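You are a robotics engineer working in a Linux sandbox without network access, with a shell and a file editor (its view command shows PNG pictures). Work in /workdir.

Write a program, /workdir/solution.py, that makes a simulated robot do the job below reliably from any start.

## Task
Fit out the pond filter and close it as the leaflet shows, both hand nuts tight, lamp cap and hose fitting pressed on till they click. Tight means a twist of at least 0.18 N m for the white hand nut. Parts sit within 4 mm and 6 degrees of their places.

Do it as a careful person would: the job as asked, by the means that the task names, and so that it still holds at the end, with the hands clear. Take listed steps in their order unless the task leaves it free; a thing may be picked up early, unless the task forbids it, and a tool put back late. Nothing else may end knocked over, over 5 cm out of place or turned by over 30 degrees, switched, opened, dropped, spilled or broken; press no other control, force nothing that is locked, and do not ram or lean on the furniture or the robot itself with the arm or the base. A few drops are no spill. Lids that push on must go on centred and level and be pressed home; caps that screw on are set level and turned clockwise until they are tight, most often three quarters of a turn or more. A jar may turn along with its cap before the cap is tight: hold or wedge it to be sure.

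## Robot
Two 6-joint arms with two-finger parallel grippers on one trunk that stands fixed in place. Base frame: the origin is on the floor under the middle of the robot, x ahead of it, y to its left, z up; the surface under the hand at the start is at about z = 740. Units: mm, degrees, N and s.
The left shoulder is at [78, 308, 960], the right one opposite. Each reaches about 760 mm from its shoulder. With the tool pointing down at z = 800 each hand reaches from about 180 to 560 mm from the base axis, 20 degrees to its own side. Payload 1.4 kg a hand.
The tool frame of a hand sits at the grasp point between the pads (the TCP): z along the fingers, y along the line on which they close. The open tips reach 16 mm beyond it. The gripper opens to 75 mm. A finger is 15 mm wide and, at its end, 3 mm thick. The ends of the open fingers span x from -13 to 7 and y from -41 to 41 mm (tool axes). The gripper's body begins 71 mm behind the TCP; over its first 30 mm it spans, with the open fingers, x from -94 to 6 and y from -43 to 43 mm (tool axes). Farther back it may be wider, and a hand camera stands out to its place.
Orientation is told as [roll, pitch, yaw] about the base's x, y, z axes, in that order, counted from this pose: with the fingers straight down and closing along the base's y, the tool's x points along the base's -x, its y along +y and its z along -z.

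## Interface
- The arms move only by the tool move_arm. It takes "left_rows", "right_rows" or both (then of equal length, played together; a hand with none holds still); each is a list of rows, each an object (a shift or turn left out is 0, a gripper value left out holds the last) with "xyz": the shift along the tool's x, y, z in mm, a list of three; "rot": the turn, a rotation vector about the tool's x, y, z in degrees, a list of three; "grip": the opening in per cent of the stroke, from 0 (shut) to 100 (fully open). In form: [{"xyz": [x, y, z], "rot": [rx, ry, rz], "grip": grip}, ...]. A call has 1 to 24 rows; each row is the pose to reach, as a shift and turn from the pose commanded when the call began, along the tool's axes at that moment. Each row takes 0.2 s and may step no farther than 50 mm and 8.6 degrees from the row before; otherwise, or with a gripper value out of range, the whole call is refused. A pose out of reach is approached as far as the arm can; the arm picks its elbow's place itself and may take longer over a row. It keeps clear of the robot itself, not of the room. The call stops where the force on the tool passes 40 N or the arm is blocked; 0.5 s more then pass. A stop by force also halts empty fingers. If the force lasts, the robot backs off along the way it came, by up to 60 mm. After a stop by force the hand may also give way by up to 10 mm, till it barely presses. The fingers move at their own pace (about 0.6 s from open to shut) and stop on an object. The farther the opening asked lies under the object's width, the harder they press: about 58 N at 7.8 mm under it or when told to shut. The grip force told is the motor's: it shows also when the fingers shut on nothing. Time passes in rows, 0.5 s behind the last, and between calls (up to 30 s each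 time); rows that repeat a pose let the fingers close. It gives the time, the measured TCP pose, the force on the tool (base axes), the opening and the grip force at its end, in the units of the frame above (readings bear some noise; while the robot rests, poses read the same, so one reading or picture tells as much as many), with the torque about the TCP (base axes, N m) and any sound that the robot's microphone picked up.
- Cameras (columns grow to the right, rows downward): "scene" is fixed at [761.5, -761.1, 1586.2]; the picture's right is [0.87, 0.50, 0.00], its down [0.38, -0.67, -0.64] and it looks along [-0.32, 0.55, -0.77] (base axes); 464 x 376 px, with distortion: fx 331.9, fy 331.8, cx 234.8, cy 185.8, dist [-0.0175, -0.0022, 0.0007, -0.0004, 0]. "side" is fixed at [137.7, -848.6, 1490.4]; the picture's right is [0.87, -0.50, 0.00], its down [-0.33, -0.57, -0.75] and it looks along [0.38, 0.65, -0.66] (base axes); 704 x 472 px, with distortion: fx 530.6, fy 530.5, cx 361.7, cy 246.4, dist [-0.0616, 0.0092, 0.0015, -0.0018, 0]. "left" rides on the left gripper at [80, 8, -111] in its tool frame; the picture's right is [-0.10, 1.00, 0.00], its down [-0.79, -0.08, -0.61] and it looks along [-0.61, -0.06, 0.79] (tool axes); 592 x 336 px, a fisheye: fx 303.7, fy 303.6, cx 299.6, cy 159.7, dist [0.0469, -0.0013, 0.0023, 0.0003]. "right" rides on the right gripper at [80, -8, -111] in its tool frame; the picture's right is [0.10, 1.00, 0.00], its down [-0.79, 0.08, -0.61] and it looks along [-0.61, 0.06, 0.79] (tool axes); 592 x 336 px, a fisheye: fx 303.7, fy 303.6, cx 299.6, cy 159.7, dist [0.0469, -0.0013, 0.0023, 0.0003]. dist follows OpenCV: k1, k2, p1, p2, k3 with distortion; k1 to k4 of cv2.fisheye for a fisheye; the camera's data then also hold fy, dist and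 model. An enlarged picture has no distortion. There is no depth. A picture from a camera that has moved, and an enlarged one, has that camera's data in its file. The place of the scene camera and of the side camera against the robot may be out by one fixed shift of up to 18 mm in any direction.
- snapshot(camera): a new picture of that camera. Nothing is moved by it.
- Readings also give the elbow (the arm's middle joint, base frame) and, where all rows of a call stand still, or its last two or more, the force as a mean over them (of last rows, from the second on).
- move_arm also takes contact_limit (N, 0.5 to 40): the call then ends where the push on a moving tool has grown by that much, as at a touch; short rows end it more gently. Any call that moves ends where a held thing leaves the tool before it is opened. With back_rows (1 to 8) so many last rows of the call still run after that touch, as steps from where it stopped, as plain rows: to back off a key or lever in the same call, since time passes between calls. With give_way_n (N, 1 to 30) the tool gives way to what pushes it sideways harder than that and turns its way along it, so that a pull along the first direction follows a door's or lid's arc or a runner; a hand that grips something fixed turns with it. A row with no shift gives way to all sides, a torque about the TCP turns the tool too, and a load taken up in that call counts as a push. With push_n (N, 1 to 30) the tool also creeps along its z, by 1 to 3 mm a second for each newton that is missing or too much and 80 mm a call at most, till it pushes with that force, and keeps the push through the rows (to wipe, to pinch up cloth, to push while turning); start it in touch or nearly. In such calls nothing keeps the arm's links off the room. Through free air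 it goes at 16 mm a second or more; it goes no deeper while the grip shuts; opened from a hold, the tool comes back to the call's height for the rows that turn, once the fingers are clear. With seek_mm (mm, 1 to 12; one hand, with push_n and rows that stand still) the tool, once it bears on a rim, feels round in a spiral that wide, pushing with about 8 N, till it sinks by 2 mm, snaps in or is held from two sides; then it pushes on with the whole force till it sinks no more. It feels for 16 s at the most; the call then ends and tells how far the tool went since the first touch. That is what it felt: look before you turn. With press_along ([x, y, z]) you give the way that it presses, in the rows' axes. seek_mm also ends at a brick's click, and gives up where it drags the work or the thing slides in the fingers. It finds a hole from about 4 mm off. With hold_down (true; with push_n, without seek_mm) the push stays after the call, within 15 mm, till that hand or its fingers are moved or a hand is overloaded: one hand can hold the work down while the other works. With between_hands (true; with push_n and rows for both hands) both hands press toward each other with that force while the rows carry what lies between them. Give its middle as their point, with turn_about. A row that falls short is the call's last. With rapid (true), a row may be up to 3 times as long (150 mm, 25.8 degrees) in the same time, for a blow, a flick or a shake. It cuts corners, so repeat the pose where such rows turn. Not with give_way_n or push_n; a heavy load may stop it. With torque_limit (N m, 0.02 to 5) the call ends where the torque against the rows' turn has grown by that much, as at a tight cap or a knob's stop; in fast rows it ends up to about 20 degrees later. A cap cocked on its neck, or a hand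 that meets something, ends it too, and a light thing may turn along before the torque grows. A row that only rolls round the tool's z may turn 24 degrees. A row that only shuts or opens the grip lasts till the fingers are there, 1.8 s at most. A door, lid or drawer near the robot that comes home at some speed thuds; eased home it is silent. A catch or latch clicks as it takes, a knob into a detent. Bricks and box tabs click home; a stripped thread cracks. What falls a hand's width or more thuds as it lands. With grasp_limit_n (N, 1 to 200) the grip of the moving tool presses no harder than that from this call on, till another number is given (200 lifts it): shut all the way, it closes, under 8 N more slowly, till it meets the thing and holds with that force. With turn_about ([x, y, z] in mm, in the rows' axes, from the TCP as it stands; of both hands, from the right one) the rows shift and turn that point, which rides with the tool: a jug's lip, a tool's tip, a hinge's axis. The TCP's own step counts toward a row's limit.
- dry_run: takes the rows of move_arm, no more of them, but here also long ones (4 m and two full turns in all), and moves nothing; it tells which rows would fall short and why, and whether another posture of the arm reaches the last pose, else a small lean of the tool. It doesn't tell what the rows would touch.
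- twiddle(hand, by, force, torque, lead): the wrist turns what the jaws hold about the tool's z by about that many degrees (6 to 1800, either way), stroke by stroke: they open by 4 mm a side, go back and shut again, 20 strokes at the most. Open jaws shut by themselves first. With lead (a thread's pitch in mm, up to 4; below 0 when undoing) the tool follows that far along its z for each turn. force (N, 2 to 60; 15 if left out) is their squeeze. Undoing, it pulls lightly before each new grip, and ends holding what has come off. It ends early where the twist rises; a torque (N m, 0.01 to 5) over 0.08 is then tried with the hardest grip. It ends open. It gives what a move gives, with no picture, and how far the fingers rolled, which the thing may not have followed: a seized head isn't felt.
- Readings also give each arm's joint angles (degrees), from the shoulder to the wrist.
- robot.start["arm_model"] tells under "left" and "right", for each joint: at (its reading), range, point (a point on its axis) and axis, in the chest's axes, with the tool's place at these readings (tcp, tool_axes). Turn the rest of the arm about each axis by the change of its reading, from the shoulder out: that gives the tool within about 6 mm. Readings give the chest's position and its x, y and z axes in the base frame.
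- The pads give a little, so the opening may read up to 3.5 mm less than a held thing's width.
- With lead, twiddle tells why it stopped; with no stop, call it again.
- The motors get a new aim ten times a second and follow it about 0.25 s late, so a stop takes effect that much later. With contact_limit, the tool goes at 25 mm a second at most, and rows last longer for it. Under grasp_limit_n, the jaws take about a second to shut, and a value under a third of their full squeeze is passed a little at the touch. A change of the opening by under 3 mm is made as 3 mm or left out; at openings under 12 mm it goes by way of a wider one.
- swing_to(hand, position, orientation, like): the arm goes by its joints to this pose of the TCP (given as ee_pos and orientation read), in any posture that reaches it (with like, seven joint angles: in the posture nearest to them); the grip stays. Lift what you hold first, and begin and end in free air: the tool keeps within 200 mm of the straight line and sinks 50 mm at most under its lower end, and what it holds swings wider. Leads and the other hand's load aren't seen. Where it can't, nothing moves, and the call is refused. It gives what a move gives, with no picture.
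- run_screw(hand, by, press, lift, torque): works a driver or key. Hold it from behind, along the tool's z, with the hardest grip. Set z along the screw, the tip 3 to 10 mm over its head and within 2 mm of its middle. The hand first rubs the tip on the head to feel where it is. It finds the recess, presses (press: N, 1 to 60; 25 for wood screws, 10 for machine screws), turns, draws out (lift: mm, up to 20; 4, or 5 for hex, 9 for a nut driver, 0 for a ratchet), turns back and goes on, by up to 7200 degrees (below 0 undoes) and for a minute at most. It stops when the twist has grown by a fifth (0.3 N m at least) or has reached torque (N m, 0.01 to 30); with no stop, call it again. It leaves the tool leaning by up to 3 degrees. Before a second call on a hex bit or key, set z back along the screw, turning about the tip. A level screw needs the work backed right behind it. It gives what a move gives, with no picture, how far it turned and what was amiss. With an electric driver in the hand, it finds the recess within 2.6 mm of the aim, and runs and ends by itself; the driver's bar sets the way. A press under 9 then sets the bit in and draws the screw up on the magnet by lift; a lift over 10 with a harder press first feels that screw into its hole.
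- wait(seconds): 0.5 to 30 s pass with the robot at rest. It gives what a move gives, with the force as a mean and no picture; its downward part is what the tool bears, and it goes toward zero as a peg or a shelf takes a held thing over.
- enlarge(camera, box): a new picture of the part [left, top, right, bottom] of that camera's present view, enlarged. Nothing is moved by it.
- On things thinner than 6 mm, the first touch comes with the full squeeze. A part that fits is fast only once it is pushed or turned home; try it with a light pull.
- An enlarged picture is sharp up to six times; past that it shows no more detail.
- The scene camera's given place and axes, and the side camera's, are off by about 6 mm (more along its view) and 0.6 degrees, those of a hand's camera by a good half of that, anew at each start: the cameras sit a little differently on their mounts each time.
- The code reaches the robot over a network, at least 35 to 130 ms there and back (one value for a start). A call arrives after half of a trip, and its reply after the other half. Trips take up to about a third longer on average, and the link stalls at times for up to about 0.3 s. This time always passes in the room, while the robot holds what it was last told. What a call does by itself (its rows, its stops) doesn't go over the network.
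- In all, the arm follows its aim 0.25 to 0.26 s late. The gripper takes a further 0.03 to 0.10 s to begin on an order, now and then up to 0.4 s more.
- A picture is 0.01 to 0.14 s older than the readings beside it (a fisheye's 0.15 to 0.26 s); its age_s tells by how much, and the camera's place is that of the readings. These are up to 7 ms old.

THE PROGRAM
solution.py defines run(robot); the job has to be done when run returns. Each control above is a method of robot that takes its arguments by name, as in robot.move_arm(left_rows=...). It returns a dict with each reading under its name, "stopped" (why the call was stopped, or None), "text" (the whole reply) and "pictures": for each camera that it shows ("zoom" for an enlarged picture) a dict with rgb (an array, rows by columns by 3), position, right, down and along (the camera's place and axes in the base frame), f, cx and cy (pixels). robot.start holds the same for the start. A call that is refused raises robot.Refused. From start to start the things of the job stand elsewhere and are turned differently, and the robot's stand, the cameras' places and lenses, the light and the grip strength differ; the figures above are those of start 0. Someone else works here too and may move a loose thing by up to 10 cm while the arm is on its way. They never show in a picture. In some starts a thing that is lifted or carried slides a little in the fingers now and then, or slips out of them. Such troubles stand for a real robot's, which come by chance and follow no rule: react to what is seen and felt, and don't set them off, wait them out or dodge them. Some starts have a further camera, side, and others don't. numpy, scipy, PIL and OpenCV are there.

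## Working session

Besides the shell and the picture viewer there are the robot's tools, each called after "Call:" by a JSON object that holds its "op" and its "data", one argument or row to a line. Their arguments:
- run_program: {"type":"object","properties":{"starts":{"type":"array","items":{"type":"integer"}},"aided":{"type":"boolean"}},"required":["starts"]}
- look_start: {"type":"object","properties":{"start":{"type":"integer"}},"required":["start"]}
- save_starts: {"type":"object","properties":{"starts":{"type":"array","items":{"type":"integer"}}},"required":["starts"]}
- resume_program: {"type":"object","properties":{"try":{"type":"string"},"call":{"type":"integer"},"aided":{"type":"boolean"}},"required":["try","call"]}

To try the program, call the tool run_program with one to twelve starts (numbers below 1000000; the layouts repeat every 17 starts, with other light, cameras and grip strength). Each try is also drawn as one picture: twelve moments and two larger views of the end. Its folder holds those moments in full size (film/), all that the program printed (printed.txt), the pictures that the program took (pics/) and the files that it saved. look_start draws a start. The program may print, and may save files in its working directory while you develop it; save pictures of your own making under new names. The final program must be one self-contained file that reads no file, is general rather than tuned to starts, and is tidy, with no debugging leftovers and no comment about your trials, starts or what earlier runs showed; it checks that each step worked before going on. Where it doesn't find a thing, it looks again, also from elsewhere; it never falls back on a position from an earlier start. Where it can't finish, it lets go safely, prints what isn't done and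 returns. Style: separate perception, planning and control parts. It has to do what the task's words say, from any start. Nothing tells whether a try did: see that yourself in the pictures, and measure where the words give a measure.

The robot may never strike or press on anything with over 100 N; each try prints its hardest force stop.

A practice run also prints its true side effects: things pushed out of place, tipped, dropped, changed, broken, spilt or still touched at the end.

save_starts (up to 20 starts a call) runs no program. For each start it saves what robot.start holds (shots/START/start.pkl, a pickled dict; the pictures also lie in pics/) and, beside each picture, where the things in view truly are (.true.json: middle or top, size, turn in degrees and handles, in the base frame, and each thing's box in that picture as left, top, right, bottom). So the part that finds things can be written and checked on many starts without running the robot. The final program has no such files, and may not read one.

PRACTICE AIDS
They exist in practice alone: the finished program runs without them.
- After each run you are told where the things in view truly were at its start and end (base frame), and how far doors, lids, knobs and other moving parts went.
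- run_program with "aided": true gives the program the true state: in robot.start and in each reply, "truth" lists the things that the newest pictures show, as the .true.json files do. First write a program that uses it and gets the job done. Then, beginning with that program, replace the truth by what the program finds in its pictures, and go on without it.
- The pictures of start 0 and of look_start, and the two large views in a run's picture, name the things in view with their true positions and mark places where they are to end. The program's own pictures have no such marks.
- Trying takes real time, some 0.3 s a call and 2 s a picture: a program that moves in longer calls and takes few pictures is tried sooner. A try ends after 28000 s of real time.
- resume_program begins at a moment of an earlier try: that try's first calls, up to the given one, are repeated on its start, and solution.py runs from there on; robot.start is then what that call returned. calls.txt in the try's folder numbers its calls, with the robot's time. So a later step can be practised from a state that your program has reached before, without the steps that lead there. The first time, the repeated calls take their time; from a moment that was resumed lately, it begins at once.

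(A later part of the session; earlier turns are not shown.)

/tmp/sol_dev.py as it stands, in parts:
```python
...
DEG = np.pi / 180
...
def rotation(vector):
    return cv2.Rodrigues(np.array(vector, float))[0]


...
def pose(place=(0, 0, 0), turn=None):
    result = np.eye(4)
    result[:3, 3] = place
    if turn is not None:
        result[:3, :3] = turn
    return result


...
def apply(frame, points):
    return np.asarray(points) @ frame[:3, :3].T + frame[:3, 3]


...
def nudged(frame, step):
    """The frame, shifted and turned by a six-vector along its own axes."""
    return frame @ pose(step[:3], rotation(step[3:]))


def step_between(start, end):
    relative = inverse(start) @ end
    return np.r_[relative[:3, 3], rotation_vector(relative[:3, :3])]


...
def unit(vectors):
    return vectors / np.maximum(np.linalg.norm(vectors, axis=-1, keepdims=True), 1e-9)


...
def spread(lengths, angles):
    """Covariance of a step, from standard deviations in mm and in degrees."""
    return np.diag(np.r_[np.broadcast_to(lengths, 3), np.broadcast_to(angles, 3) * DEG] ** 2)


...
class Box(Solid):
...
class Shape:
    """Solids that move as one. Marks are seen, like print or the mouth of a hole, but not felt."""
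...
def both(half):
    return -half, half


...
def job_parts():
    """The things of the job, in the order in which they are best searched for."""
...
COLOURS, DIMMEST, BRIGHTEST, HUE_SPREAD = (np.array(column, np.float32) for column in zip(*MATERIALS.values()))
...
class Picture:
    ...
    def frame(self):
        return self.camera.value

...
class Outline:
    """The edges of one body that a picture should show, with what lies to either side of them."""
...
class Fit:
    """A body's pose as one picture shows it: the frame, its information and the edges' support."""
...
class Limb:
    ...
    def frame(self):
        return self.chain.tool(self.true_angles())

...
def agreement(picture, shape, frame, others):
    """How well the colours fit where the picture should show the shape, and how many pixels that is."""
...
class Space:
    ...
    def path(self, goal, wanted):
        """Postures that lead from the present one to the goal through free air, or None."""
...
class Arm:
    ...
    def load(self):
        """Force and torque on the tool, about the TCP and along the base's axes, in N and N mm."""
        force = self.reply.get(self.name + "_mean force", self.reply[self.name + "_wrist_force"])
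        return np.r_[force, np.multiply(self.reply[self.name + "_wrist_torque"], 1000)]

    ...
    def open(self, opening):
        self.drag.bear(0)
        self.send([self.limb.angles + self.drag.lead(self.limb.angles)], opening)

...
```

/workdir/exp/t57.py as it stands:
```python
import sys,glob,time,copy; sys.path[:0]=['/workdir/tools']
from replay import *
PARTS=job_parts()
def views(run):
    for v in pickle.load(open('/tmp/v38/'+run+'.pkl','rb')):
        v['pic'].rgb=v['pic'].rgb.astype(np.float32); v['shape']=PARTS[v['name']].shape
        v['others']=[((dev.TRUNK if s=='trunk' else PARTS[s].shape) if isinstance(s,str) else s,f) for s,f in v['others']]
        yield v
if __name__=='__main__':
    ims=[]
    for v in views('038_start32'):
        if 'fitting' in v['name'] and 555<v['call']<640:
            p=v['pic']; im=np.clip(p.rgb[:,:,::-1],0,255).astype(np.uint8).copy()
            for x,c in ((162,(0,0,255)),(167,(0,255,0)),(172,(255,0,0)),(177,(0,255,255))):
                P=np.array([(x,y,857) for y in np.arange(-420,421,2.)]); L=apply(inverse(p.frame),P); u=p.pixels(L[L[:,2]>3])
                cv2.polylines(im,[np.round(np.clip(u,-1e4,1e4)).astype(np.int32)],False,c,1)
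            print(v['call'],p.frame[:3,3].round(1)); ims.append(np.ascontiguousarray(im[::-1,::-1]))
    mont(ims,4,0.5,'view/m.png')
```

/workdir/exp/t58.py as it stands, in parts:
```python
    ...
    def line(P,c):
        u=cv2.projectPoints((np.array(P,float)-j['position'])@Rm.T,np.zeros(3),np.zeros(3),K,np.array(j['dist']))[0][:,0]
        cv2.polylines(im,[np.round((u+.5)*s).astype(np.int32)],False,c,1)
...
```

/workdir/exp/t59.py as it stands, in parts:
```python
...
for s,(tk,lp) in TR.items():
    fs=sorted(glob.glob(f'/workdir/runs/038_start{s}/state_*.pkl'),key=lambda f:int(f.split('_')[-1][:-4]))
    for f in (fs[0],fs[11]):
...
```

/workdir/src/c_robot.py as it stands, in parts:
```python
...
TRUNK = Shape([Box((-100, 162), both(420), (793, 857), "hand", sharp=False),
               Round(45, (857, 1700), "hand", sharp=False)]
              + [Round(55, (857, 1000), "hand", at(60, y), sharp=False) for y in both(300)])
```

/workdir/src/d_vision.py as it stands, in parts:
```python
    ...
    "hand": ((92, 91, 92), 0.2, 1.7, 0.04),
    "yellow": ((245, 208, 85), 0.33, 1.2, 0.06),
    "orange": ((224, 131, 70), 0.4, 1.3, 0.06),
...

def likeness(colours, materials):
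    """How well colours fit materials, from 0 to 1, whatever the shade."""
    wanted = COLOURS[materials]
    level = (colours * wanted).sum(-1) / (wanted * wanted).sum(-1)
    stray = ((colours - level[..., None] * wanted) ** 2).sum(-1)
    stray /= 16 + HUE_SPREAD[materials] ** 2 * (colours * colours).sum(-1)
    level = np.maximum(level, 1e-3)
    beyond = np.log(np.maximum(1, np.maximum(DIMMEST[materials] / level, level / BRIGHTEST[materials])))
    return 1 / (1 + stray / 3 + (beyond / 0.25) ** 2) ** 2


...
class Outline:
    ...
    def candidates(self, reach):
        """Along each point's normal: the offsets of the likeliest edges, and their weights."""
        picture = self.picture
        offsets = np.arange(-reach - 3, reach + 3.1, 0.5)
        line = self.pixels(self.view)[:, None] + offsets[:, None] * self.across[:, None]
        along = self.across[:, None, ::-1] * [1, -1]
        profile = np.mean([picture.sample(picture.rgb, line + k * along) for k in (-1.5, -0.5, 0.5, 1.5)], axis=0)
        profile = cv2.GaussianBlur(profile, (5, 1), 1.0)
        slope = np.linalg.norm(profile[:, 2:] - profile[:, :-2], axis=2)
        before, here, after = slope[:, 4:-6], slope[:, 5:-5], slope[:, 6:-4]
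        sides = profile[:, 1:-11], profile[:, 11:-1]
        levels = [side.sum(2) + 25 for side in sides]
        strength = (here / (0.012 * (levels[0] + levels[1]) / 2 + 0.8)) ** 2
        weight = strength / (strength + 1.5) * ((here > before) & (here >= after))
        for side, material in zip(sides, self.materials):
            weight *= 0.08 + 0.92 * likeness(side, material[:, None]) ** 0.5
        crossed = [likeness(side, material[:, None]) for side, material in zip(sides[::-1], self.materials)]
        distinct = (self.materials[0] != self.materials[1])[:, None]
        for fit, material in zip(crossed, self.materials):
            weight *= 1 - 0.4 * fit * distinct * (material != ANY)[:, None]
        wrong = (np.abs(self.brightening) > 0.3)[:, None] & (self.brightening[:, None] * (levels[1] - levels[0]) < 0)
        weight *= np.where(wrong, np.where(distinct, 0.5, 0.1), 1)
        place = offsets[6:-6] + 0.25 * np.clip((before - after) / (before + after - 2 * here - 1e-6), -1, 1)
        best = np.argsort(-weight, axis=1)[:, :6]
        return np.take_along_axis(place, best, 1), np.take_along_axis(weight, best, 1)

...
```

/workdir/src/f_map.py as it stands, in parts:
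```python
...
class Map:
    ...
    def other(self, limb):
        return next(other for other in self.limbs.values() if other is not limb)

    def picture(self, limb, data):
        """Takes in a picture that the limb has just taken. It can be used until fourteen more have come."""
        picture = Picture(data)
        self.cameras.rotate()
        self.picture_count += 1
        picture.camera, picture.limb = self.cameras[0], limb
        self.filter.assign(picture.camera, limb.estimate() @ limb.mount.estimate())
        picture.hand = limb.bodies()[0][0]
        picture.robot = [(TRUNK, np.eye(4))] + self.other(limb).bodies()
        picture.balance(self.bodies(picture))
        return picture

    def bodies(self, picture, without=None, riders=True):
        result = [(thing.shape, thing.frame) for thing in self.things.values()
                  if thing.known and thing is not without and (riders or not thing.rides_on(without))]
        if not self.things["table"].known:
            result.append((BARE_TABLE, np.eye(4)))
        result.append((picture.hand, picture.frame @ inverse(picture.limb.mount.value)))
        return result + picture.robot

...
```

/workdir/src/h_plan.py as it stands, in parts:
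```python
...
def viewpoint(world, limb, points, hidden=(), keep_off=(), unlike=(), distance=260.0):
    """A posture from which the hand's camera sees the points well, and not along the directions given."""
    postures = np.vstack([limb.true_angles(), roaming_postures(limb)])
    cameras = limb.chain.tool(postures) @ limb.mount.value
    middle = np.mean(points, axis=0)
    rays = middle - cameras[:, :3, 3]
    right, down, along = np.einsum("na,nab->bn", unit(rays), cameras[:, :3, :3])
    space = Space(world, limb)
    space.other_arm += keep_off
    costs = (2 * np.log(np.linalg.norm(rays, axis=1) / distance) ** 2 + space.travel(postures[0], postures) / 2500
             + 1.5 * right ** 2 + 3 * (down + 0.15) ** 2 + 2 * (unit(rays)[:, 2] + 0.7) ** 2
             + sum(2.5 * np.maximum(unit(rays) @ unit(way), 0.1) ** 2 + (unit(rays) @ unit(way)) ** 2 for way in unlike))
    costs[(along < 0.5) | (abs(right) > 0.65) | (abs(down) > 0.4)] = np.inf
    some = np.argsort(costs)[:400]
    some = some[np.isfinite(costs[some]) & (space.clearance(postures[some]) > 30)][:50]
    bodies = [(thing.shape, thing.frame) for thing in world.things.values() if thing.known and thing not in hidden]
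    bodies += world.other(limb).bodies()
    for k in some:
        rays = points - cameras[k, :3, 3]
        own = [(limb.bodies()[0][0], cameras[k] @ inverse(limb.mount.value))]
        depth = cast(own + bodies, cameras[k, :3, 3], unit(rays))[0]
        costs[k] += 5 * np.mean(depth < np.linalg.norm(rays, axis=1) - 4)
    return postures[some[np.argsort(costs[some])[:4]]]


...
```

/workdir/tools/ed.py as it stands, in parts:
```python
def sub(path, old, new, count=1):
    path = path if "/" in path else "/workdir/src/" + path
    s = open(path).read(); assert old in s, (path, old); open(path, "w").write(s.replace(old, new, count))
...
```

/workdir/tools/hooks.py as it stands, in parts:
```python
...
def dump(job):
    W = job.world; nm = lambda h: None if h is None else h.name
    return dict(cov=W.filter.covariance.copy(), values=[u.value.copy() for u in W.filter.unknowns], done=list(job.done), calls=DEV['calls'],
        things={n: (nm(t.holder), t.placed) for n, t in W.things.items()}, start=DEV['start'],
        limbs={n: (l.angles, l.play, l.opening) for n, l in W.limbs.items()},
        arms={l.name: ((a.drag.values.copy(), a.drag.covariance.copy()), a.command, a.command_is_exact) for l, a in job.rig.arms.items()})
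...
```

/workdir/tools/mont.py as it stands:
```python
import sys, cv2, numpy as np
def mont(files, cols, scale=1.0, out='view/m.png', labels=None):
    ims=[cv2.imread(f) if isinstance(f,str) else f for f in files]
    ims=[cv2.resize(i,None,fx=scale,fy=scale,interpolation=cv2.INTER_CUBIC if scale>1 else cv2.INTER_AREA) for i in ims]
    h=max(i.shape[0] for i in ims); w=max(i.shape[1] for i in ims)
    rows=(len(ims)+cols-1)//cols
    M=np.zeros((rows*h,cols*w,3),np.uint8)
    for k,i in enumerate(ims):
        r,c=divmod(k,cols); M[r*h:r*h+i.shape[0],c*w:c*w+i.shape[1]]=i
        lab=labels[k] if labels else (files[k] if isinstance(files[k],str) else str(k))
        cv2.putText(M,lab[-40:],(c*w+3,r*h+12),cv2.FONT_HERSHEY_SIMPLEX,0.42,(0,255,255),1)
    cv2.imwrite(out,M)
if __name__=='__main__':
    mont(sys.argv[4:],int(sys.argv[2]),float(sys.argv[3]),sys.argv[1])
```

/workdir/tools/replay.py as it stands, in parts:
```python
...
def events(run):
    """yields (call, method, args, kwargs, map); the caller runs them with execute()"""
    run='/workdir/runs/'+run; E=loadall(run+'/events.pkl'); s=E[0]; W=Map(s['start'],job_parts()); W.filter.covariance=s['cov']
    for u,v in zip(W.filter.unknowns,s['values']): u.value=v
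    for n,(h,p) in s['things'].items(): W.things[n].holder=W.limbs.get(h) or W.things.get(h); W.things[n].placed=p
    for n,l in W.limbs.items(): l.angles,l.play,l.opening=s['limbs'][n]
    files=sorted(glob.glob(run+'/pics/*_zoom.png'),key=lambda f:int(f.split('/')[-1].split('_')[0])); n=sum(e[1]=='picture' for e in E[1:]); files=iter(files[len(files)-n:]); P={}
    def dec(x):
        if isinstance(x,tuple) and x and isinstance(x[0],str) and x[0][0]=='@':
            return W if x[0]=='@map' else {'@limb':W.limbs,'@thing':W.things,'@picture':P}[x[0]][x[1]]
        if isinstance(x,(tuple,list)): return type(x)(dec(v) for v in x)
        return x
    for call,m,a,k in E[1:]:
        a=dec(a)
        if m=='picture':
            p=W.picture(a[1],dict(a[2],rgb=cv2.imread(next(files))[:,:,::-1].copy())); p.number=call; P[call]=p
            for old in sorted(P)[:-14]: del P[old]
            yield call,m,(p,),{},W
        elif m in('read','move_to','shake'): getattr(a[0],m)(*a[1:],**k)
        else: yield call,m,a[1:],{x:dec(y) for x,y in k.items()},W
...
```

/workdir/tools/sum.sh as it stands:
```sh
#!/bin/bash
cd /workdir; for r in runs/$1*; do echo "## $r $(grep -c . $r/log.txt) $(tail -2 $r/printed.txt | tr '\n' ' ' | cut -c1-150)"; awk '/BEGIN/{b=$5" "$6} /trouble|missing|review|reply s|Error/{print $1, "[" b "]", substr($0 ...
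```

View /workdir/view/m.png

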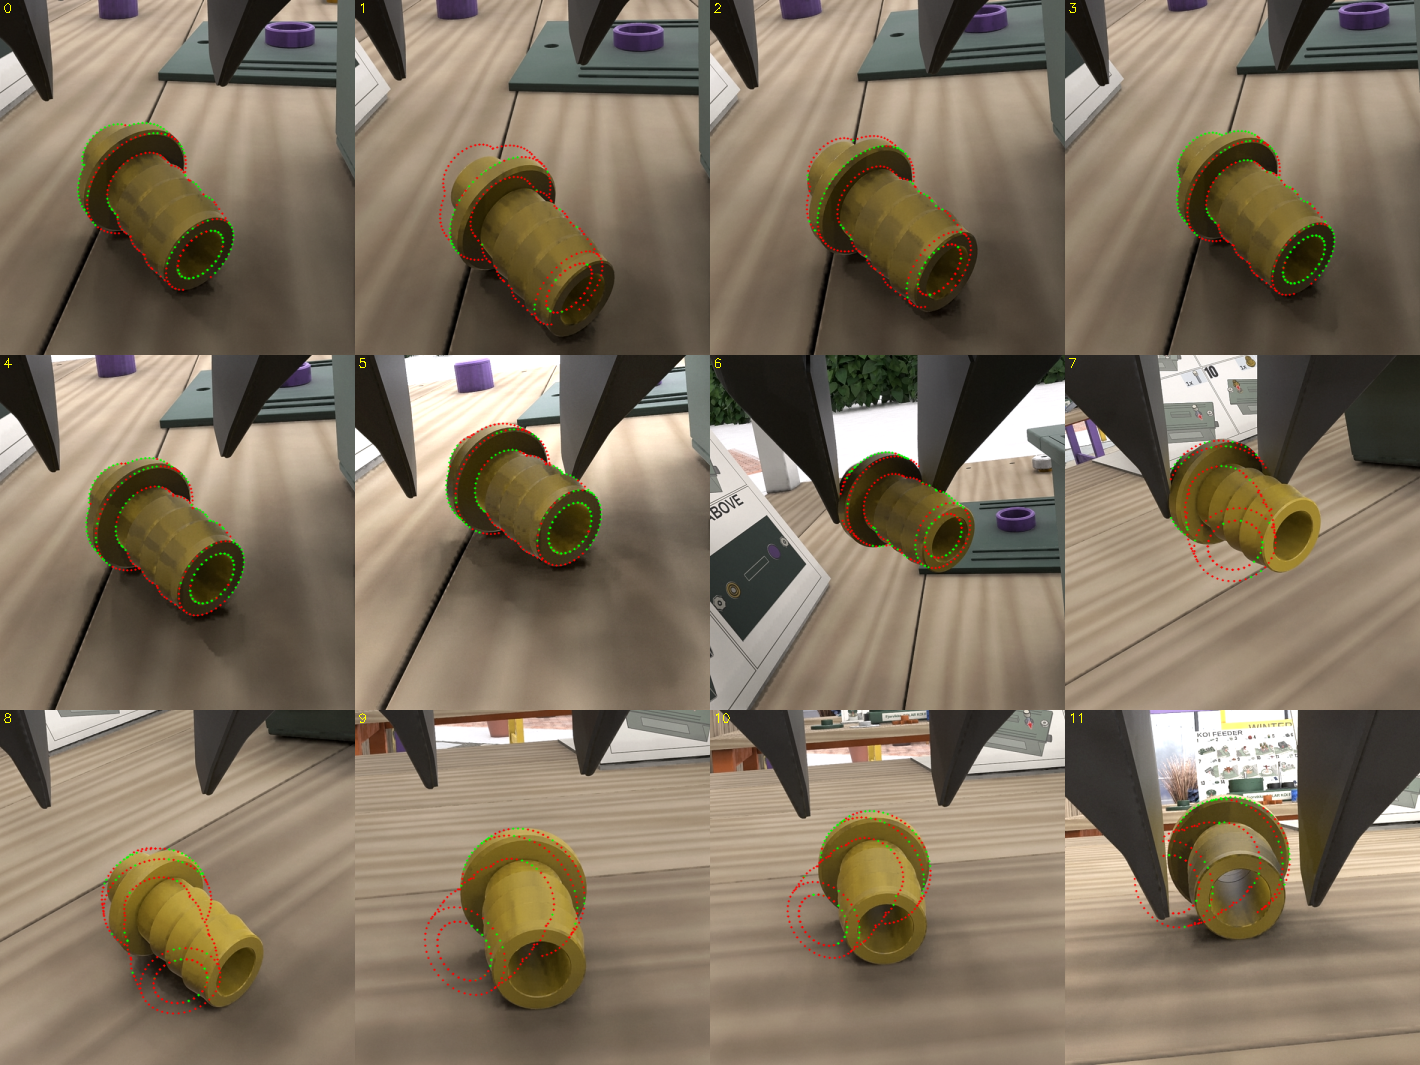

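```bash
cd /workdir; cat tools/dev.py 2>/dev/null | head -5; ls -la tools; cat tools/ed.py; cat > exp/t61.py <<'EOF'
import sys; sys.path[:0]=['/workdir/tools','/workdir/exp']
from t57 import *
import inspect
base=dev.DIMMEST.copy()
orig=dev.Outline.candidates
def variant(k):
    def cand(self,reach):
        dev.DIMMEST[:]=base*k
        try: return orig(self,reach)
        finally: dev.DIMMEST[:]=base
    return cand
rng=np.random.default_rng(0)
rows=[]
for run in sys.argv[1:]:
    for v in views(run):
        p=v['pic']; row=[]
        fr=p.frame@v['after']
        wrong=nudged(fr,np.r_[unit(rng.normal(size=3))*9,0,0,0])
        for k in (1,0.6,0.4):
            dev.Outline.candidates=variant(k)
            f=Fit(p,v['shape'],v['frame'],v['prior']+v['usual'],v['others'])
            g=Fit(p,v['shape'],wrong,spread(0.5,0.3),v['others'])
            row+=[f.support,g.support,np.linalg.norm(step_between(fr,f.frame)[:3]),f.count]
        rows.append((run,v['call'],v['name'],row))
pickle.dump(rows,open('/tmp/t61_%s.pkl'%sys.argv[1],'wb'))
EOF
(python3 exp/t61.py 038_start63 038_start33 038_start39 038_start41 & python3 exp/t61.py 038_start51 038_start55 038_start59 038_start61 038_start32; wait)
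python3 - <<'EOF'
import pickle,numpy as np,glob,collections
rows=[r for f in glob.glob('/tmp/t61_*.pkl') for r in pickle.load(open(f,'rb'))]
by=collections.defaultdict(list)
for r in rows:
    if r[3][3]>30: by[r[2].rstrip(' 123')].append(r[3])
np.set_printoptions(precision=2,suppress=True,linewidth=200)
for n,a in by.items():
    a=np.array(a); print('%-18s %3d'%(n,len(a)),'true p10',np.percentile(a[:,0::4],10,axis=0),'med',np.median(a[:,0::4],axis=0),'wrong p90',np.percentile(a[:,1::4],90,axis=0),'dev p95',np.percentile(a[:,2::4],95,axis=0))
for r in rows:
    if r[0]=='038_start63' and 'fitt' in r[2] and r[1]<580: print(r[1],np.array(r[3]))
EOF
```

```text
import sys,glob,pickle,time,json
sys.path.insert(0,'/workdir/tools')
from mont import mont
import types
def source(): return ''.join(open(f).read() for f in sorted(glob.glob('/workdir/src/*.py')))
total 88
drwxr-xr-x  2 agent agent 4096 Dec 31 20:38 .
drwxr-xr-x 12 agent agent 4096 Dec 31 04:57 ..
-rw-r--r--  1 agent agent 1597 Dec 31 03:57 avg.py
-rwxr-xr-x  1 agent agent 1006 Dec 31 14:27 brief.sh
-rwxr-xr-x  1 agent agent   92 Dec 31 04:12 build.sh
-rw-r--r--  1 agent agent 3775 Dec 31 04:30 bundle.py
-rw-r--r--  1 agent agent 1448 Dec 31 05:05 calls.py
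-rw-r--r--  1 agent agent 2445 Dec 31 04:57 dev.py
-rw-r--r--  1 agent agent  541 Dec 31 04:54 ed.py
-rw-r--r--  1 agent agent 4648 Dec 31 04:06 geo.py
-rw-r--r--  1 agent agent 6475 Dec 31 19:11 hooks.py
-rwxr-xr-x  1 agent agent  330 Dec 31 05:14 lg.sh
-rw-r--r--  1 agent agent  826 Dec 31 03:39 mont.py
-rwxr-xr-x  1 agent agent  823 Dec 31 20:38 ok.sh
-rw-r--r--  1 agent agent  515 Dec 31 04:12 rec.py
-rw-r--r--  1 agent agent 2147 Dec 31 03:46 rect.py
-rw-r--r--  1 agent agent 2672 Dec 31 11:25 replay.py
-rw-r--r--  1 agent agent  330 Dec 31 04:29 show.py
-rwxr-xr-x  1 agent agent  309 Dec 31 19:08 sum.sh
-rw-r--r--  1 agent agent  339 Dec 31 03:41 truth.py
def sub(path, old, new, count=1):
    path = path if "/" in path else "/workdir/src/" + path
    s = open(path).read(); assert old in s, (path, old); open(path, "w").write(s.replace(old, new, count))
def between(path, start, end, new):
    """replaces from the start marker up to (not including) the end marker (None: to the end of the file)"""
    path = path if "/" in path else "/workdir/src/" + path
    s = open(path).read(); a = s.index(start); b = s.index(end, a + 1) if end else len(s)
    open(path, "w").write(s[:a] + new + s[b:])
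yellow divider      31 true p10 [0.83 0.84 0.84] med [0.95 0.97 0.97] wrong p90 [0.88 0.88 0.88] dev p95 [0.11 0.11 0.11]
tank                59 true p10 [0.83 0.86 0.89] med [0.93 0.94 0.95] wrong p90 [0.76 0.75 0.76] dev p95 [1.13 1.12 1.12]
white divider       23 true p10 [0.76 0.79 0.83] med [0.93 0.96 0.97] wrong p90 [0.87 0.87 0.88] dev p95 [0.98 0.99 0.91]
brush               42 true p10 [0.58 0.6  0.61] med [0.72 0.74 0.73] wrong p90 [0.6  0.63 0.64] dev p95 [0.59 0.79 0.74]
blue pad            18 true p10 [0.65 0.68 0.73] med [0.88 0.88 0.88] wrong p90 [0.56 0.52 0.52] dev p95 [0.14 0.25 0.31]
green pad           19 true p10 [0.76 0.82 0.82] med [0.89 0.92 0.92] wrong p90 [0.69 0.71 0.71] dev p95 [0.43 0.42 0.54]
standpipe           24 true p10 [0.77 0.76 0.75] med [0.86 0.87 0.86] wrong p90 [0.58 0.58 0.58] dev p95 [0.26 1.09 1.7 ]
purple cartridge    25 true p10 [0.65 0.69 0.71] med [0.84 0.85 0.85] wrong p90 [0.39 0.42 0.42] dev p95 [0.21 0.31 0.45]
orange cartridge    17 true p10 [0.49 0.73 0.73] med [0.78 0.81 0.83] wrong p90 [0.23 0.23 0.23] dev p95 [0.6  0.6  0.62]
nut                112 true p10 [0.9  0.91 0.91] med [0.96 0.97 0.97] wrong p90 [0.36 0.41 0.41] dev p95 [0.2  0.26 0.24]
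lid                 30 true p10 [0.8 0.8 0.8] med [0.91 0.91 0.91] wrong p90 [0.58 0.57 0.57] dev p95 [0.07 0.09 0.09]
lamp                19 true p10 [0.76 0.78 0.8 ] med [0.93 0.93 0.93] wrong p90 [0.46 0.44 0.44] dev p95 [1.42 1.44 1.46]
hose fitting       195 true p10 [0.29 0.3  0.3 ] med [0.76 0.77 0.77] wrong p90 [0.37 0.38 0.38] dev p95 [4.37 4.32 4.41]
lamp cap            18 true p10 [0.78 0.79 0.8 ] med [0.89 0.9  0.91] wrong p90 [0.37 0.38 0.38] dev p95 [0.08 0.08 0.08]
red pad             23 true p10 [0.6  0.65 0.65] med [0.83 0.84 0.84] wrong p90 [0.7  0.71 0.71] dev p95 [0.13 0.2  0.21]
505 [  0.47   0.16   1.73 269.     0.79   0.26   1.74 271.     0.81   0.28   1.66 271.  ]
529 [  0.17   0.08   7.21 274.     0.22   0.09   7.2  275.     0.23   0.09   7.15 275.  ]
553 [  0.35   0.11   4.74 274.     0.74   0.12   6.91 274.     0.77   0.12   6.94 276.  ]
562 [  0.49   0.1    0.07 274.     0.8    0.13   0.42 271.     0.84   0.15   0.35 272.  ]
564 [  0.52   0.13   0.02 272.     0.74   0.17   0.05 273.     0.76   0.18   0.05 273.  ]
567 [  0.55   0.14   0.02 268.     0.68   0.19   0.06 269.     0.69   0.19   0.03 268.  ]
575 [  0.37   0.1    5.41 255.     0.49   0.12   5.23 254.     0.55   0.13   6.09 253.  ]
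578 [  0.24   0.17   0.93 216.     0.26   0.18   1.06 216.     0.28   0.18   1.1  216.  ]
```

```bash
cd /workdir; tools/sum.sh 038_start32; awk '$1>=545 && $1<=660' runs/038_start32/log.txt | grep -v "settle\|track . tank" | cut -c1-170 | head -60; python3 exp/t57.py
```

```text
## runs/038_start32 1220 The filter is fitted out and closed. done 17 calls 1253 cpu 405 
430 [purple cartridge] reply stopped in row 6 (left hand): the held thing left the tool; the commanded pose is now the measured one ['stopped in row 6 (l
430 [purple cartridge] trouble stopped in row 6 (left hand): the held thing left the tool; the commanded pose is now the measured one
437 [purple cartridge] review [] [] [np.float64(0.85), np.float64(0.15), np.float64(0.17), np.float64(0.14), np.float64(0.35)] [[  1.    0.    0.  346.5]
567 [lid cpu] trouble the hose fitting is not where it was
573 [lid cpu] review [] [] [np.float64(0.57), np.float64(0.25), np.float64(0.26), np.float64(0.24), np.float64(0.2), np.float64(0.2)] [[   0.1  
579 [lid cpu] trouble the hose fitting is not where it was
585 [lid cpu] review [] [] [np.float64(0.23), np.float64(0.56), np.float64(0.23), np.float64(0.24), np.float64(0.19), np.float64(0.23)] [[   0.2
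589 [lid cpu] trouble the hose fitting is not where it was
595 [lid cpu] review [] [] [np.float64(0.57), np.float64(0.25), np.float64(0.23), np.float64(0.25), np.float64(0.21), np.float64(0.21)] [[   0.2
601 [lid cpu] trouble the hose fitting is not where it was
607 [lid cpu] review [] [] [np.float64(0.25), np.float64(0.5), np.float64(0.22), np.float64(0.24), np.float64(0.21), np.float64(0.2)] [[   0.1  
617 [lid cpu] review [] [] [np.float64(0.61), np.float64(0.25), np.float64(0.26), np.float64(0.18), np.float64(0.18), np.float64(0.19)] [[   0.1
 545   952    track l orange cartridge sup 0.50 mer 0.39 n 94  [-0.2  0.2 -0.2] [ 0.  -0.1  0. ]
 545   952   inspect orange cartridge [-0.1  1.7 19.2] [-0.   0.  -0.1] sd [0.4 0.3 0.3] [0.2 0.2 0.7] grip [ 0.   0.1  2.   0.1  3.1 -0. ]
 548   958   dropped 12 4.97
 550   962   press 6.0 [  0.2   0.    8.4 -60.  -10.    0. ] [ 377.7 -156.9  837.2]
 551   963   seated 0.71
 552   963    track r orange cartridge sup 0.56 mer 0.31 n 33  [-0.1 -0.1  0.1] [-0.   0.1 -0. ]
 553   963    track l orange cartridge sup 0.19 mer 0.06 n 46  [-0.5  0.3 -0.2] [-0.  0.  0.]
 553   963   inspect orange cartridge [ 0.5 -0.9  1.6] [-0.1  0.1  0.3] sd [0.4 0.3 0.3] [0.2 0.2 0.7] grip [ 0.   0.1  2.   0.1  3.1 -0. ]
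 557   969    track r orange cartridge sup 0.78 mer 0.76 n 96  [-0.  -0.3  0. ] [-0.2 -0.3  0. ]
 558   969    track l orange cartridge sup 0.60 mer 0.59 n 88  [-0.8  0.2  0.2] [ 0.4 -0.   0. ]
 558   969   left orange cartridge [-0.1 -0.4  1.8] [-0.2 -0.3  0.3] sd [0.4 0.5 0.4] [0.2 0.2 1.3] grip 
 558   969 == BEGIN lid cpu 117
 558   969   leg ([('right', array([ 323., -662.,  760.]), 3), ('right', array([ 228., -380.,  745.]), 53), ('right', array([232., 106., 740.]), 0)], np.float64(28.5)) St
 562  1008    track r hose fitting sup 0.64 mer 0.64 n 237  [ 1.5  0.1 -0.3] [ 0.3 -0.1  0. ]
 564  1011    track r hose fitting sup 0.51 mer 0.51 n 250  [0.4 0.9 0.1] [ 0.2 -0.1  0.1]
 567  1016    track r hose fitting sup 0.03 mer 0.00 n 263  [ 0.1 -0.5  1.4] [-0.1 -0.1 -0.1]
 567  1016   trouble the hose fitting is not where it was
 573  1035   review [] [] [np.float64(0.57), np.float64(0.25), np.float64(0.26), np.float64(0.24), np.float64(0.2), np.float64(0.2)] [[   0.1    0.8   -0.6  240.8]
 573  1035   leg ([('right', array([ 323., -662.,  760.]), 3), ('right', array([ 228., -380.,  745.]), 53), ('right', array([232., 106., 740.]), 0)], np.float64(28.2)) St
 577  1071    track r hose fitting sup 0.48 mer 0.48 n 236  [0.4 0.8 0.9] [-0.1 -0.4 -0. ]
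 579  1074    track r hose fitting sup 0.45 mer 0.41 n 233  [ 0.3 -0.   0. ] [ 0.1 -0.1  0. ]
 579  1074   trouble the hose fitting is not where it was
 585  1091   review [] [] [np.float64(0.23), np.float64(0.56), np.float64(0.23), np.float64(0.24), np.float64(0.19), np.float64(0.23)] [[   0.2    0.6   -0.7  246.9]
 585  1091   leg ([('right', array([429., 219., 760.]), 30), ('left', array([232., 106., 740.]), 52)], np.float64(31.0)) Style(reserve=0.55, gap=6, cramped=True, swivel=-
 589  1127    track r hose fitting sup 0.13 mer 0.02 n 256  [ 0.  -0.5  1.6] [ 0.1 -0.2  0. ]
 589  1127   trouble the hose fitting is not where it was
 595  1144   review [] [] [np.float64(0.57), np.float64(0.25), np.float64(0.23), np.float64(0.25), np.float64(0.21), np.float64(0.21)] [[   0.2    0.2   -1.   254.3]
 595  1144   leg ([('right', array([420., 210., 760.]), 29), ('left', array([232., 106., 740.]), 52)], np.float64(34.0)) Style(reserve=0.55, gap=6, cramped=True, swivel=-
 599  1178    track r hose fitting sup 0.54 mer 0.54 n 240  [ 0.5 -1.2  2.1] [ 0.2 -0.   0. ]
 601  1181    track r hose fitting sup 0.44 mer 0.41 n 253  [ 0.3 -0.1  0.2] [ 0.1 -0.3  0. ]
 601  1181   trouble the hose fitting is not where it was
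 607  1200   review [] [] [np.float64(0.25), np.float64(0.5), np.float64(0.22), np.float64(0.24), np.float64(0.21), np.float64(0.2)] [[   0.1    0.9   -0.5  247.3]
 617  1226   review [] [] [np.float64(0.61), np.float64(0.25), np.float64(0.26), np.float64(0.18), np.float64(0.18), np.float64(0.19)] [[   0.1    0.8   -0.6  241.3]
 617  1226   leg ([('right', array([ 335., -642.,  760.]), 3), ('right', array([ 284., -386.,  745.]), 53), ('right', array([232., 106., 740.]), 0)], np.float64(36.0)) St
 622  1267    track r hose fitting sup 0.52 mer 0.52 n 249  [0.6 0.7 1. ] [ 0.8 -0.1  0.1]
 624  1270    track r hose fitting sup 0.48 mer 0.48 n 249  [ 0.1  0.1 -0.1] [0.2 0.  0. ]
 626  1273    track r hose fitting sup 0.03 mer 0.00 n 260  [-0.1  0.2 -0.9] [-0.   0.1  0. ]
 626  1273   trouble the hose fitting is not where it was
 632  1290   review [] [] [np.float64(0.55), np.float64(0.25), np.float64(0.2), np.float64(0.22), np.float64(0.18), np.float64(0.22)] [[   0.2    0.6   -0.7  247.5]
 632  1290   leg ([('right', array([ 332., -654.,  760.]), 5), ('right', array([ 229., -380.,  745.]), 53), ('right', array([232., 106., 740.]), 0)], np.float64(33.9)) St
 636  1320    track r hose fitting sup 0.11 mer 0.02 n 249  [-0.1  0.1  0.8] [ 0.1 -0.1  0. ]
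 636  1320   trouble the hose fitting is not where it was
 642  1336   review [] [] [np.float64(0.57), np.float64(0.27), np.float64(0.19), np.float64(0.18), np.float64(0.19), np.float64(0.21)] [[   0.2    0.6   -0.7  247.7]
 642  1336   leg ([('right', array([425., -70., 848.]), 15)], np.float64(7.8)) Style(reserve=1, gap=5, cramped=False, swivel=0)
 646  1346    track r lid sup 0.96 mer 0.96 n 292  [-0.4  0.3  1.8] [-0.2  0.   0. ]
 648  1348    track r lid sup 0.95 mer 0.95 n 330  [-0.2 -0.1 -0.5] [-0.1  0.1  0. ]
 650  1350    track r lid sup 0.93 mer 0.93 n 244  [-0.4 -0.2 -0.1] [-0.1  0.1 -0. ]
 651  1352   shut 15.6 15
 656  1370    track r lid sup 0.89 mer 0.89 n 261  [0.  0.3 0.2] [ 0. -0. -0.]
 657  1370    track l lid sup 0.83 mer 0.83 n 591  [ 0.6 -0.2 -0.3] [ 0.   0.1 -0.1]
 657  1370   inspect lid [ 3.5 -6.1 28.7] [-1.3 -0.7 -0.1] sd [0.3 0.6 0.3] [0.1 0.1 0.2] grip [ 0.1  0.2  1.4 -0.   0.   0. ]
 660  1375    track r lid sup 0.90 mer 0.90 n 256  [ 0.  -0.  -0.1] [-0.1  0.1 -0.1]
562 [ 161.2 -245.4  922.4]
564 [ 161.3 -243.3  912.6]
567 [ 161.1 -243.   878.1]
577 [ 154.7 -230.1  921.9]
579 [ 154.9 -231.   913.5]
589 [ 139.8 -232.2  916.7]
599 [ 157.6 -245.1  927. ]
601 [ 156.3 -245.   910.7]
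622 [ 157.3 -244.7  926.6]
624 [ 158.6 -243.1  910.7]
626 [ 156.8 -243.2  882.6]
636 [ 138.6 -230.2  917.3]
```

View /workdir/view/m.png

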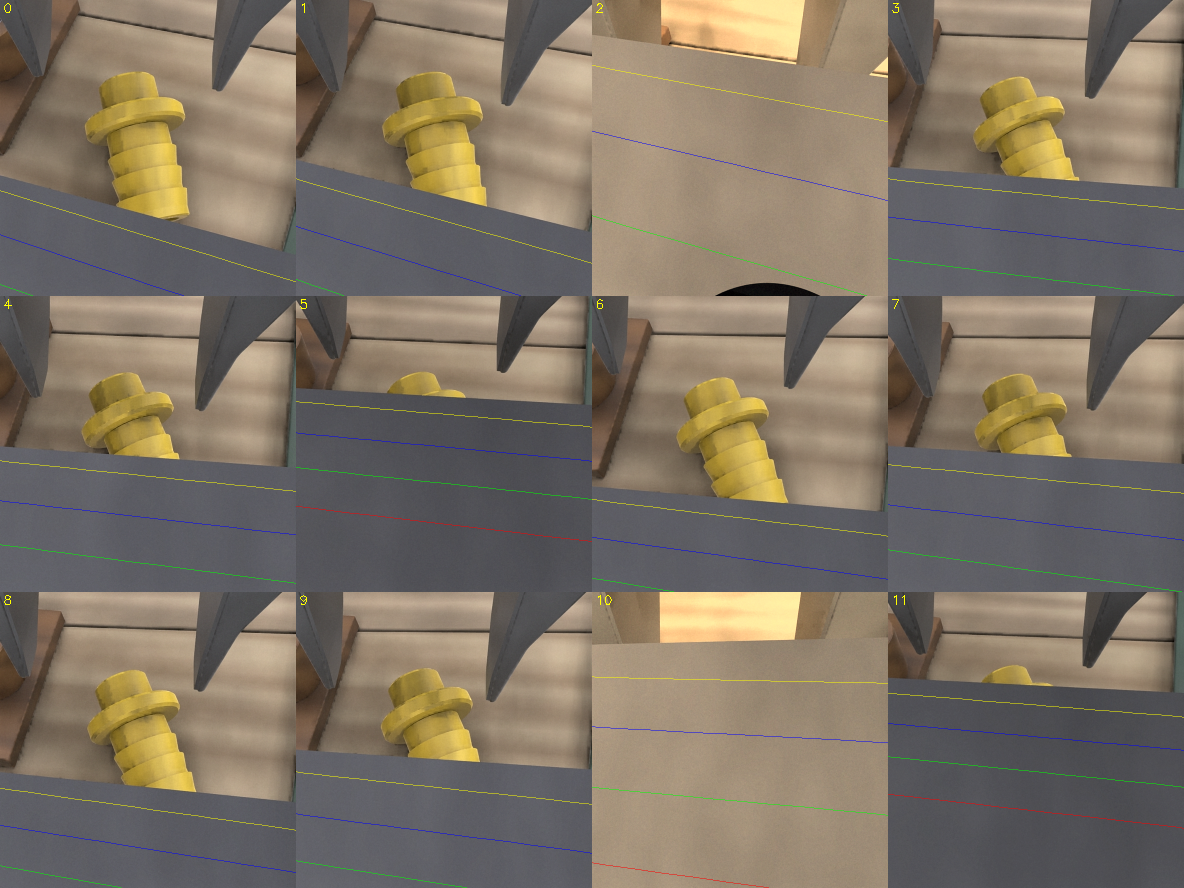

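```bash
cd /workdir; python3 - <<'EOF'
import sys; sys.path.insert(0,'tools')
from ed import *
sub('c_robot.py','''for y in both(300)])
''','''for y in both(300)])
# The map may lie a little off the base frame, so the trunk may hide more than it should.
TRUNK_IN_VIEW = Shape(TRUNK.solids + [Box((162, 185), both(420), (793, 857), "any", sharp=False)])
''')
sub('f_map.py','picture.robot = [(TRUNK, np.eye(4))]','picture.robot = [(TRUNK_IN_VIEW, np.eye(4))]')
sub('h_plan.py','    bodies += world.other(limb).bodies()\n','    bodies += world.other(limb).bodies() + [(TRUNK_IN_VIEW, np.eye(4))]\n')
sub('d_vision.py','def likeness(colours, materials):\n    """How well colours fit materials, from 0 to 1, whatever the shade."""','def likeness(colours, materials, light=1.0):\n    """How well colours fit materials, from 0 to 1, whatever the shade. With less light, they may be dimmer."""')
sub('d_vision.py','np.maximum(DIMMEST[materials] / level,','np.maximum(light * DIMMEST[materials] / level,')
sub('d_vision.py','likeness(side, material[:, None]) ** 0.5','likeness(side, material[:, None], light=0.6) ** 0.5')
sub('d_vision.py','"yellow": ((245, 208, 85), 0.33,','"yellow": ((245, 208, 85), 0.22,')
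EOF
cat > exp/t62.py <<'EOF'
import sys; sys.path[:0]=['/workdir/tools','/workdir/exp']
from t57 import *
for run,lo,hi in (('038_start63',500,580),('038_start32',555,640)):
    for v in views(run):
        if 'fitting' in v['name'] and lo<v['call']<hi:
            p=v['pic']; others=[(TRUNK_IN_VIEW if s is TRUNK else s,f) for s,f in v['others']]
            f=Fit(p,v['shape'],v['frame'],v['prior']+v['usual'],others)
            ag=agreement(p,v['shape'],f.frame,others)
            print(run,v['call'],v['held'],'sup %.2f n %d agree %.2f area %d'%(f.support,f.count,*ag))
EOF
python3 exp/t62.py
```

```text
038_start63 505 False sup 0.81 n 272 agree 0.71 area 39959
038_start63 529 False sup 0.46 n 258 agree 0.79 area 43884
038_start63 553 False sup 0.76 n 271 agree 0.77 area 45128
038_start63 562 False sup 0.83 n 272 agree 0.73 area 40295
038_start63 564 False sup 0.76 n 273 agree 0.74 area 38934
038_start63 567 False sup 0.69 n 268 agree 0.71 area 34388
038_start63 575 True sup 0.54 n 253 agree 0.68 area 24107
038_start63 578 True sup 0.29 n 218 agree 0.77 area 27268
038_start32 562 False sup 0.79 n 139 agree 0.90 area 28688
038_start32 564 False sup 0.88 n 116 agree 0.92 area 22301
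038_start32 567 False sup 0.00 n 0 agree 0.00 area 0
038_start32 577 False sup 0.85 n 93 agree 0.91 area 15655
038_start32 579 False sup 0.85 n 63 agree 0.93 area 10325
038_start32 589 False sup 0.00 n 0 agree 0.00 area 0
038_start32 599 False sup 0.83 n 129 agree 0.93 area 23071
038_start32 601 False sup 0.90 n 65 agree 0.94 area 10624
038_start32 622 False sup 0.84 n 128 agree 0.94 area 22361
038_start32 624 False sup 0.88 n 91 agree 0.93 area 14338
038_start32 626 False sup 0.00 n 0 agree 0.00 area 0
038_start32 636 False sup 0.00 n 0 agree 0.00 area 0
```

```bash
cd /workdir; ls runs | awk -F_start '{print $2%17, $0}' | sort -n -k1,1 -k2,2 | awk '{a[$1]=a[$1]" "$2} END{for(k in a) print k, a[k]}' | sort -n | cut -c1-200; ls runs/038_start32 runs/038_start32/pics | head -40; ls shots | tr '\n' ' '
```

```text
0  002_start0 008_start0 011_start0 012_start0 013_start0 014_start0 016_start0 029_start17 032_start34 038_start51
1  008_start1 015_start1 029_start18 032_start35
2  008_start2 029_start19 032_start36
3  003_start3 005_start3 006_start3 008_start3 029_start20 032_start37
4  008_start4 029_start21 032_start38 038_start55
5  008_start5 012_start5 013_start5 014_start5 016_start5 017_start5 018_start5 019_start5 020_start5 021_start5 022_start5 023_start5 024_start5 025_start5 026_start5 027_start5 028_start5 029_start2
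6  008_start6 030_start23
7  008_start7 030_start24 038_start41
8  003_start8 004_start8 006_start8 008_start8 015_start8 030_start25 032_start42 033_start42 034_start42 038_start59
9  009_start9 030_start26
10  009_start10 030_start27 032_start44 035_start44 038_start61
11  005_start11 010_start11 030_start28
12  030_start29 031_start29 032_start46 035_start46 036_start46 037_start46 038_start63
13  030_start30
14  030_start31 032_start48
15  038_start32
16  007_start16 038_start33
runs/038_start32:
calls.txt
events.pkl
film
film.png
log.txt
ov
pics
printed.txt
replies.pkl
solution.py
state_105.pkl
state_1053.pkl
state_1101.pkl
state_1212.pkl
state_1253.pkl
state_145.pkl
state_182.pkl
state_222.pkl
state_24.pkl
state_271.pkl
state_334.pkl
state_380.pkl
state_420.pkl
state_498.pkl
state_558.pkl
state_64.pkl
state_674.pkl
state_859.pkl

runs/038_start32/pics:
000_left.json
000_left.png
000_right.json
000_right.png
000_scene.json
000_scene.png
000_side.json
000_side.png
003_zoom.json
0 1 10 11 12 13 14 15 16 2 3 4 5 6 7 8 9 
```

```bash
cd /workdir; cat runs/038_start32/pics/003_zoom.json | tr -d ' \n' | cut -c1-400; echo; cat > exp/t63.py <<'EOF'
import sys,glob,json; sys.path[:0]=['/workdir/tools']
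from replay import *
RUNS='038_start51 032_start35 032_start36 032_start37 038_start55 038_start39 030_start23 038_start41 038_start59 030_start26 038_start61 030_start28 038_start63 030_start30 032_start48 038_start32 038_start33'.split()
board=pose((0,0,3),rotation(Y*30*DEG)); ims=[]
names=list(job_parts())
for run in RUNS:
    d='/workdir/runs/'+run
    f=sorted(glob.glob(d+'/state_*.pkl'),key=lambda f:int(f.split('_')[-1][:-4]))[1]
    s=pickle.load(open(f,'rb')); L=s['values'][4+list(s['things']).index('leaflet')]@board
    u,v=np.meshgrid(np.linspace(230,-230,690),np.linspace(320,-20,510)); P=apply(L,np.stack([0*u,u,v],-1))
    best=(0,None)
    for j in sorted(glob.glob(d+'/pics/*_zoom.json'))[:400]:
        c=json.load(open(j)); R=np.array([c['right'],c['down'],c['along']])
        loc=(P[30:-30:20,30:-30:20]-c['position'])@R.T; px=loc[...,:2]/np.maximum(loc[...,2:],1)*c['f']+(c['cx'],c['cy'])
        im=None; H=2*c['cy']; ok=((px>0)&(px<(2*c['cx'],2*c['cy']))).all(-1)&(loc[...,2]>30)
        if ok.mean()<0.5: continue
        sc=ok.mean()**4*np.median(np.linalg.norm(np.diff(px,axis=1),axis=2))
        if sc>best[0]: best=(sc,j,c,R)
    _,j,c,R=best; loc=(P-c['position'])@R.T; px=(loc[...,:2]/np.maximum(loc[...,2:],1)*c['f']+(c['cx'],c['cy'])).astype('f4')
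    ims.append(cv2.remap(cv2.imread(j[:-4]+'png'),px,None,cv2.INTER_CUBIC)); print(run,j[-14:],round(best[0],1))
mont(ims[:9],3,0.9,'view/m.png'); mont(ims[9:],3,0.9,'view/m2.png')
EOF
python3 exp/t63.py
```

```text
{"position":[164.5,406.7,1138.8],"right":[0.2653,0.9637,0.029],"down":[0.575,-0.1823,0.7976],"along":[0.7739,-0.1949,-0.6025],"f":312.0,"cx":295.1,"cy":384.9,"age_s":0.201}

038_start51 1087_zoom.json 17.0
032_start35 /524_zoom.json 16.0
032_start36 /712_zoom.json 17.5
032_start37 /170_zoom.json 18.3
038_start55 /344_zoom.json 17.5
038_start39 1216_zoom.json 20.3
030_start23 /233_zoom.json 17.2
038_start41 /466_zoom.json 17.3
038_start59 /348_zoom.json 16.9
030_start26 /931_zoom.json 19.0
038_start61 /318_zoom.json 15.0
030_start28 1246_zoom.json 18.9
038_start63 /163_zoom.json 16.9
030_start30 /336_zoom.json 17.0
032_start48 /412_zoom.json 17.7
038_start32 /172_zoom.json 16.4
038_start33 /272_zoom.json 16.3
```

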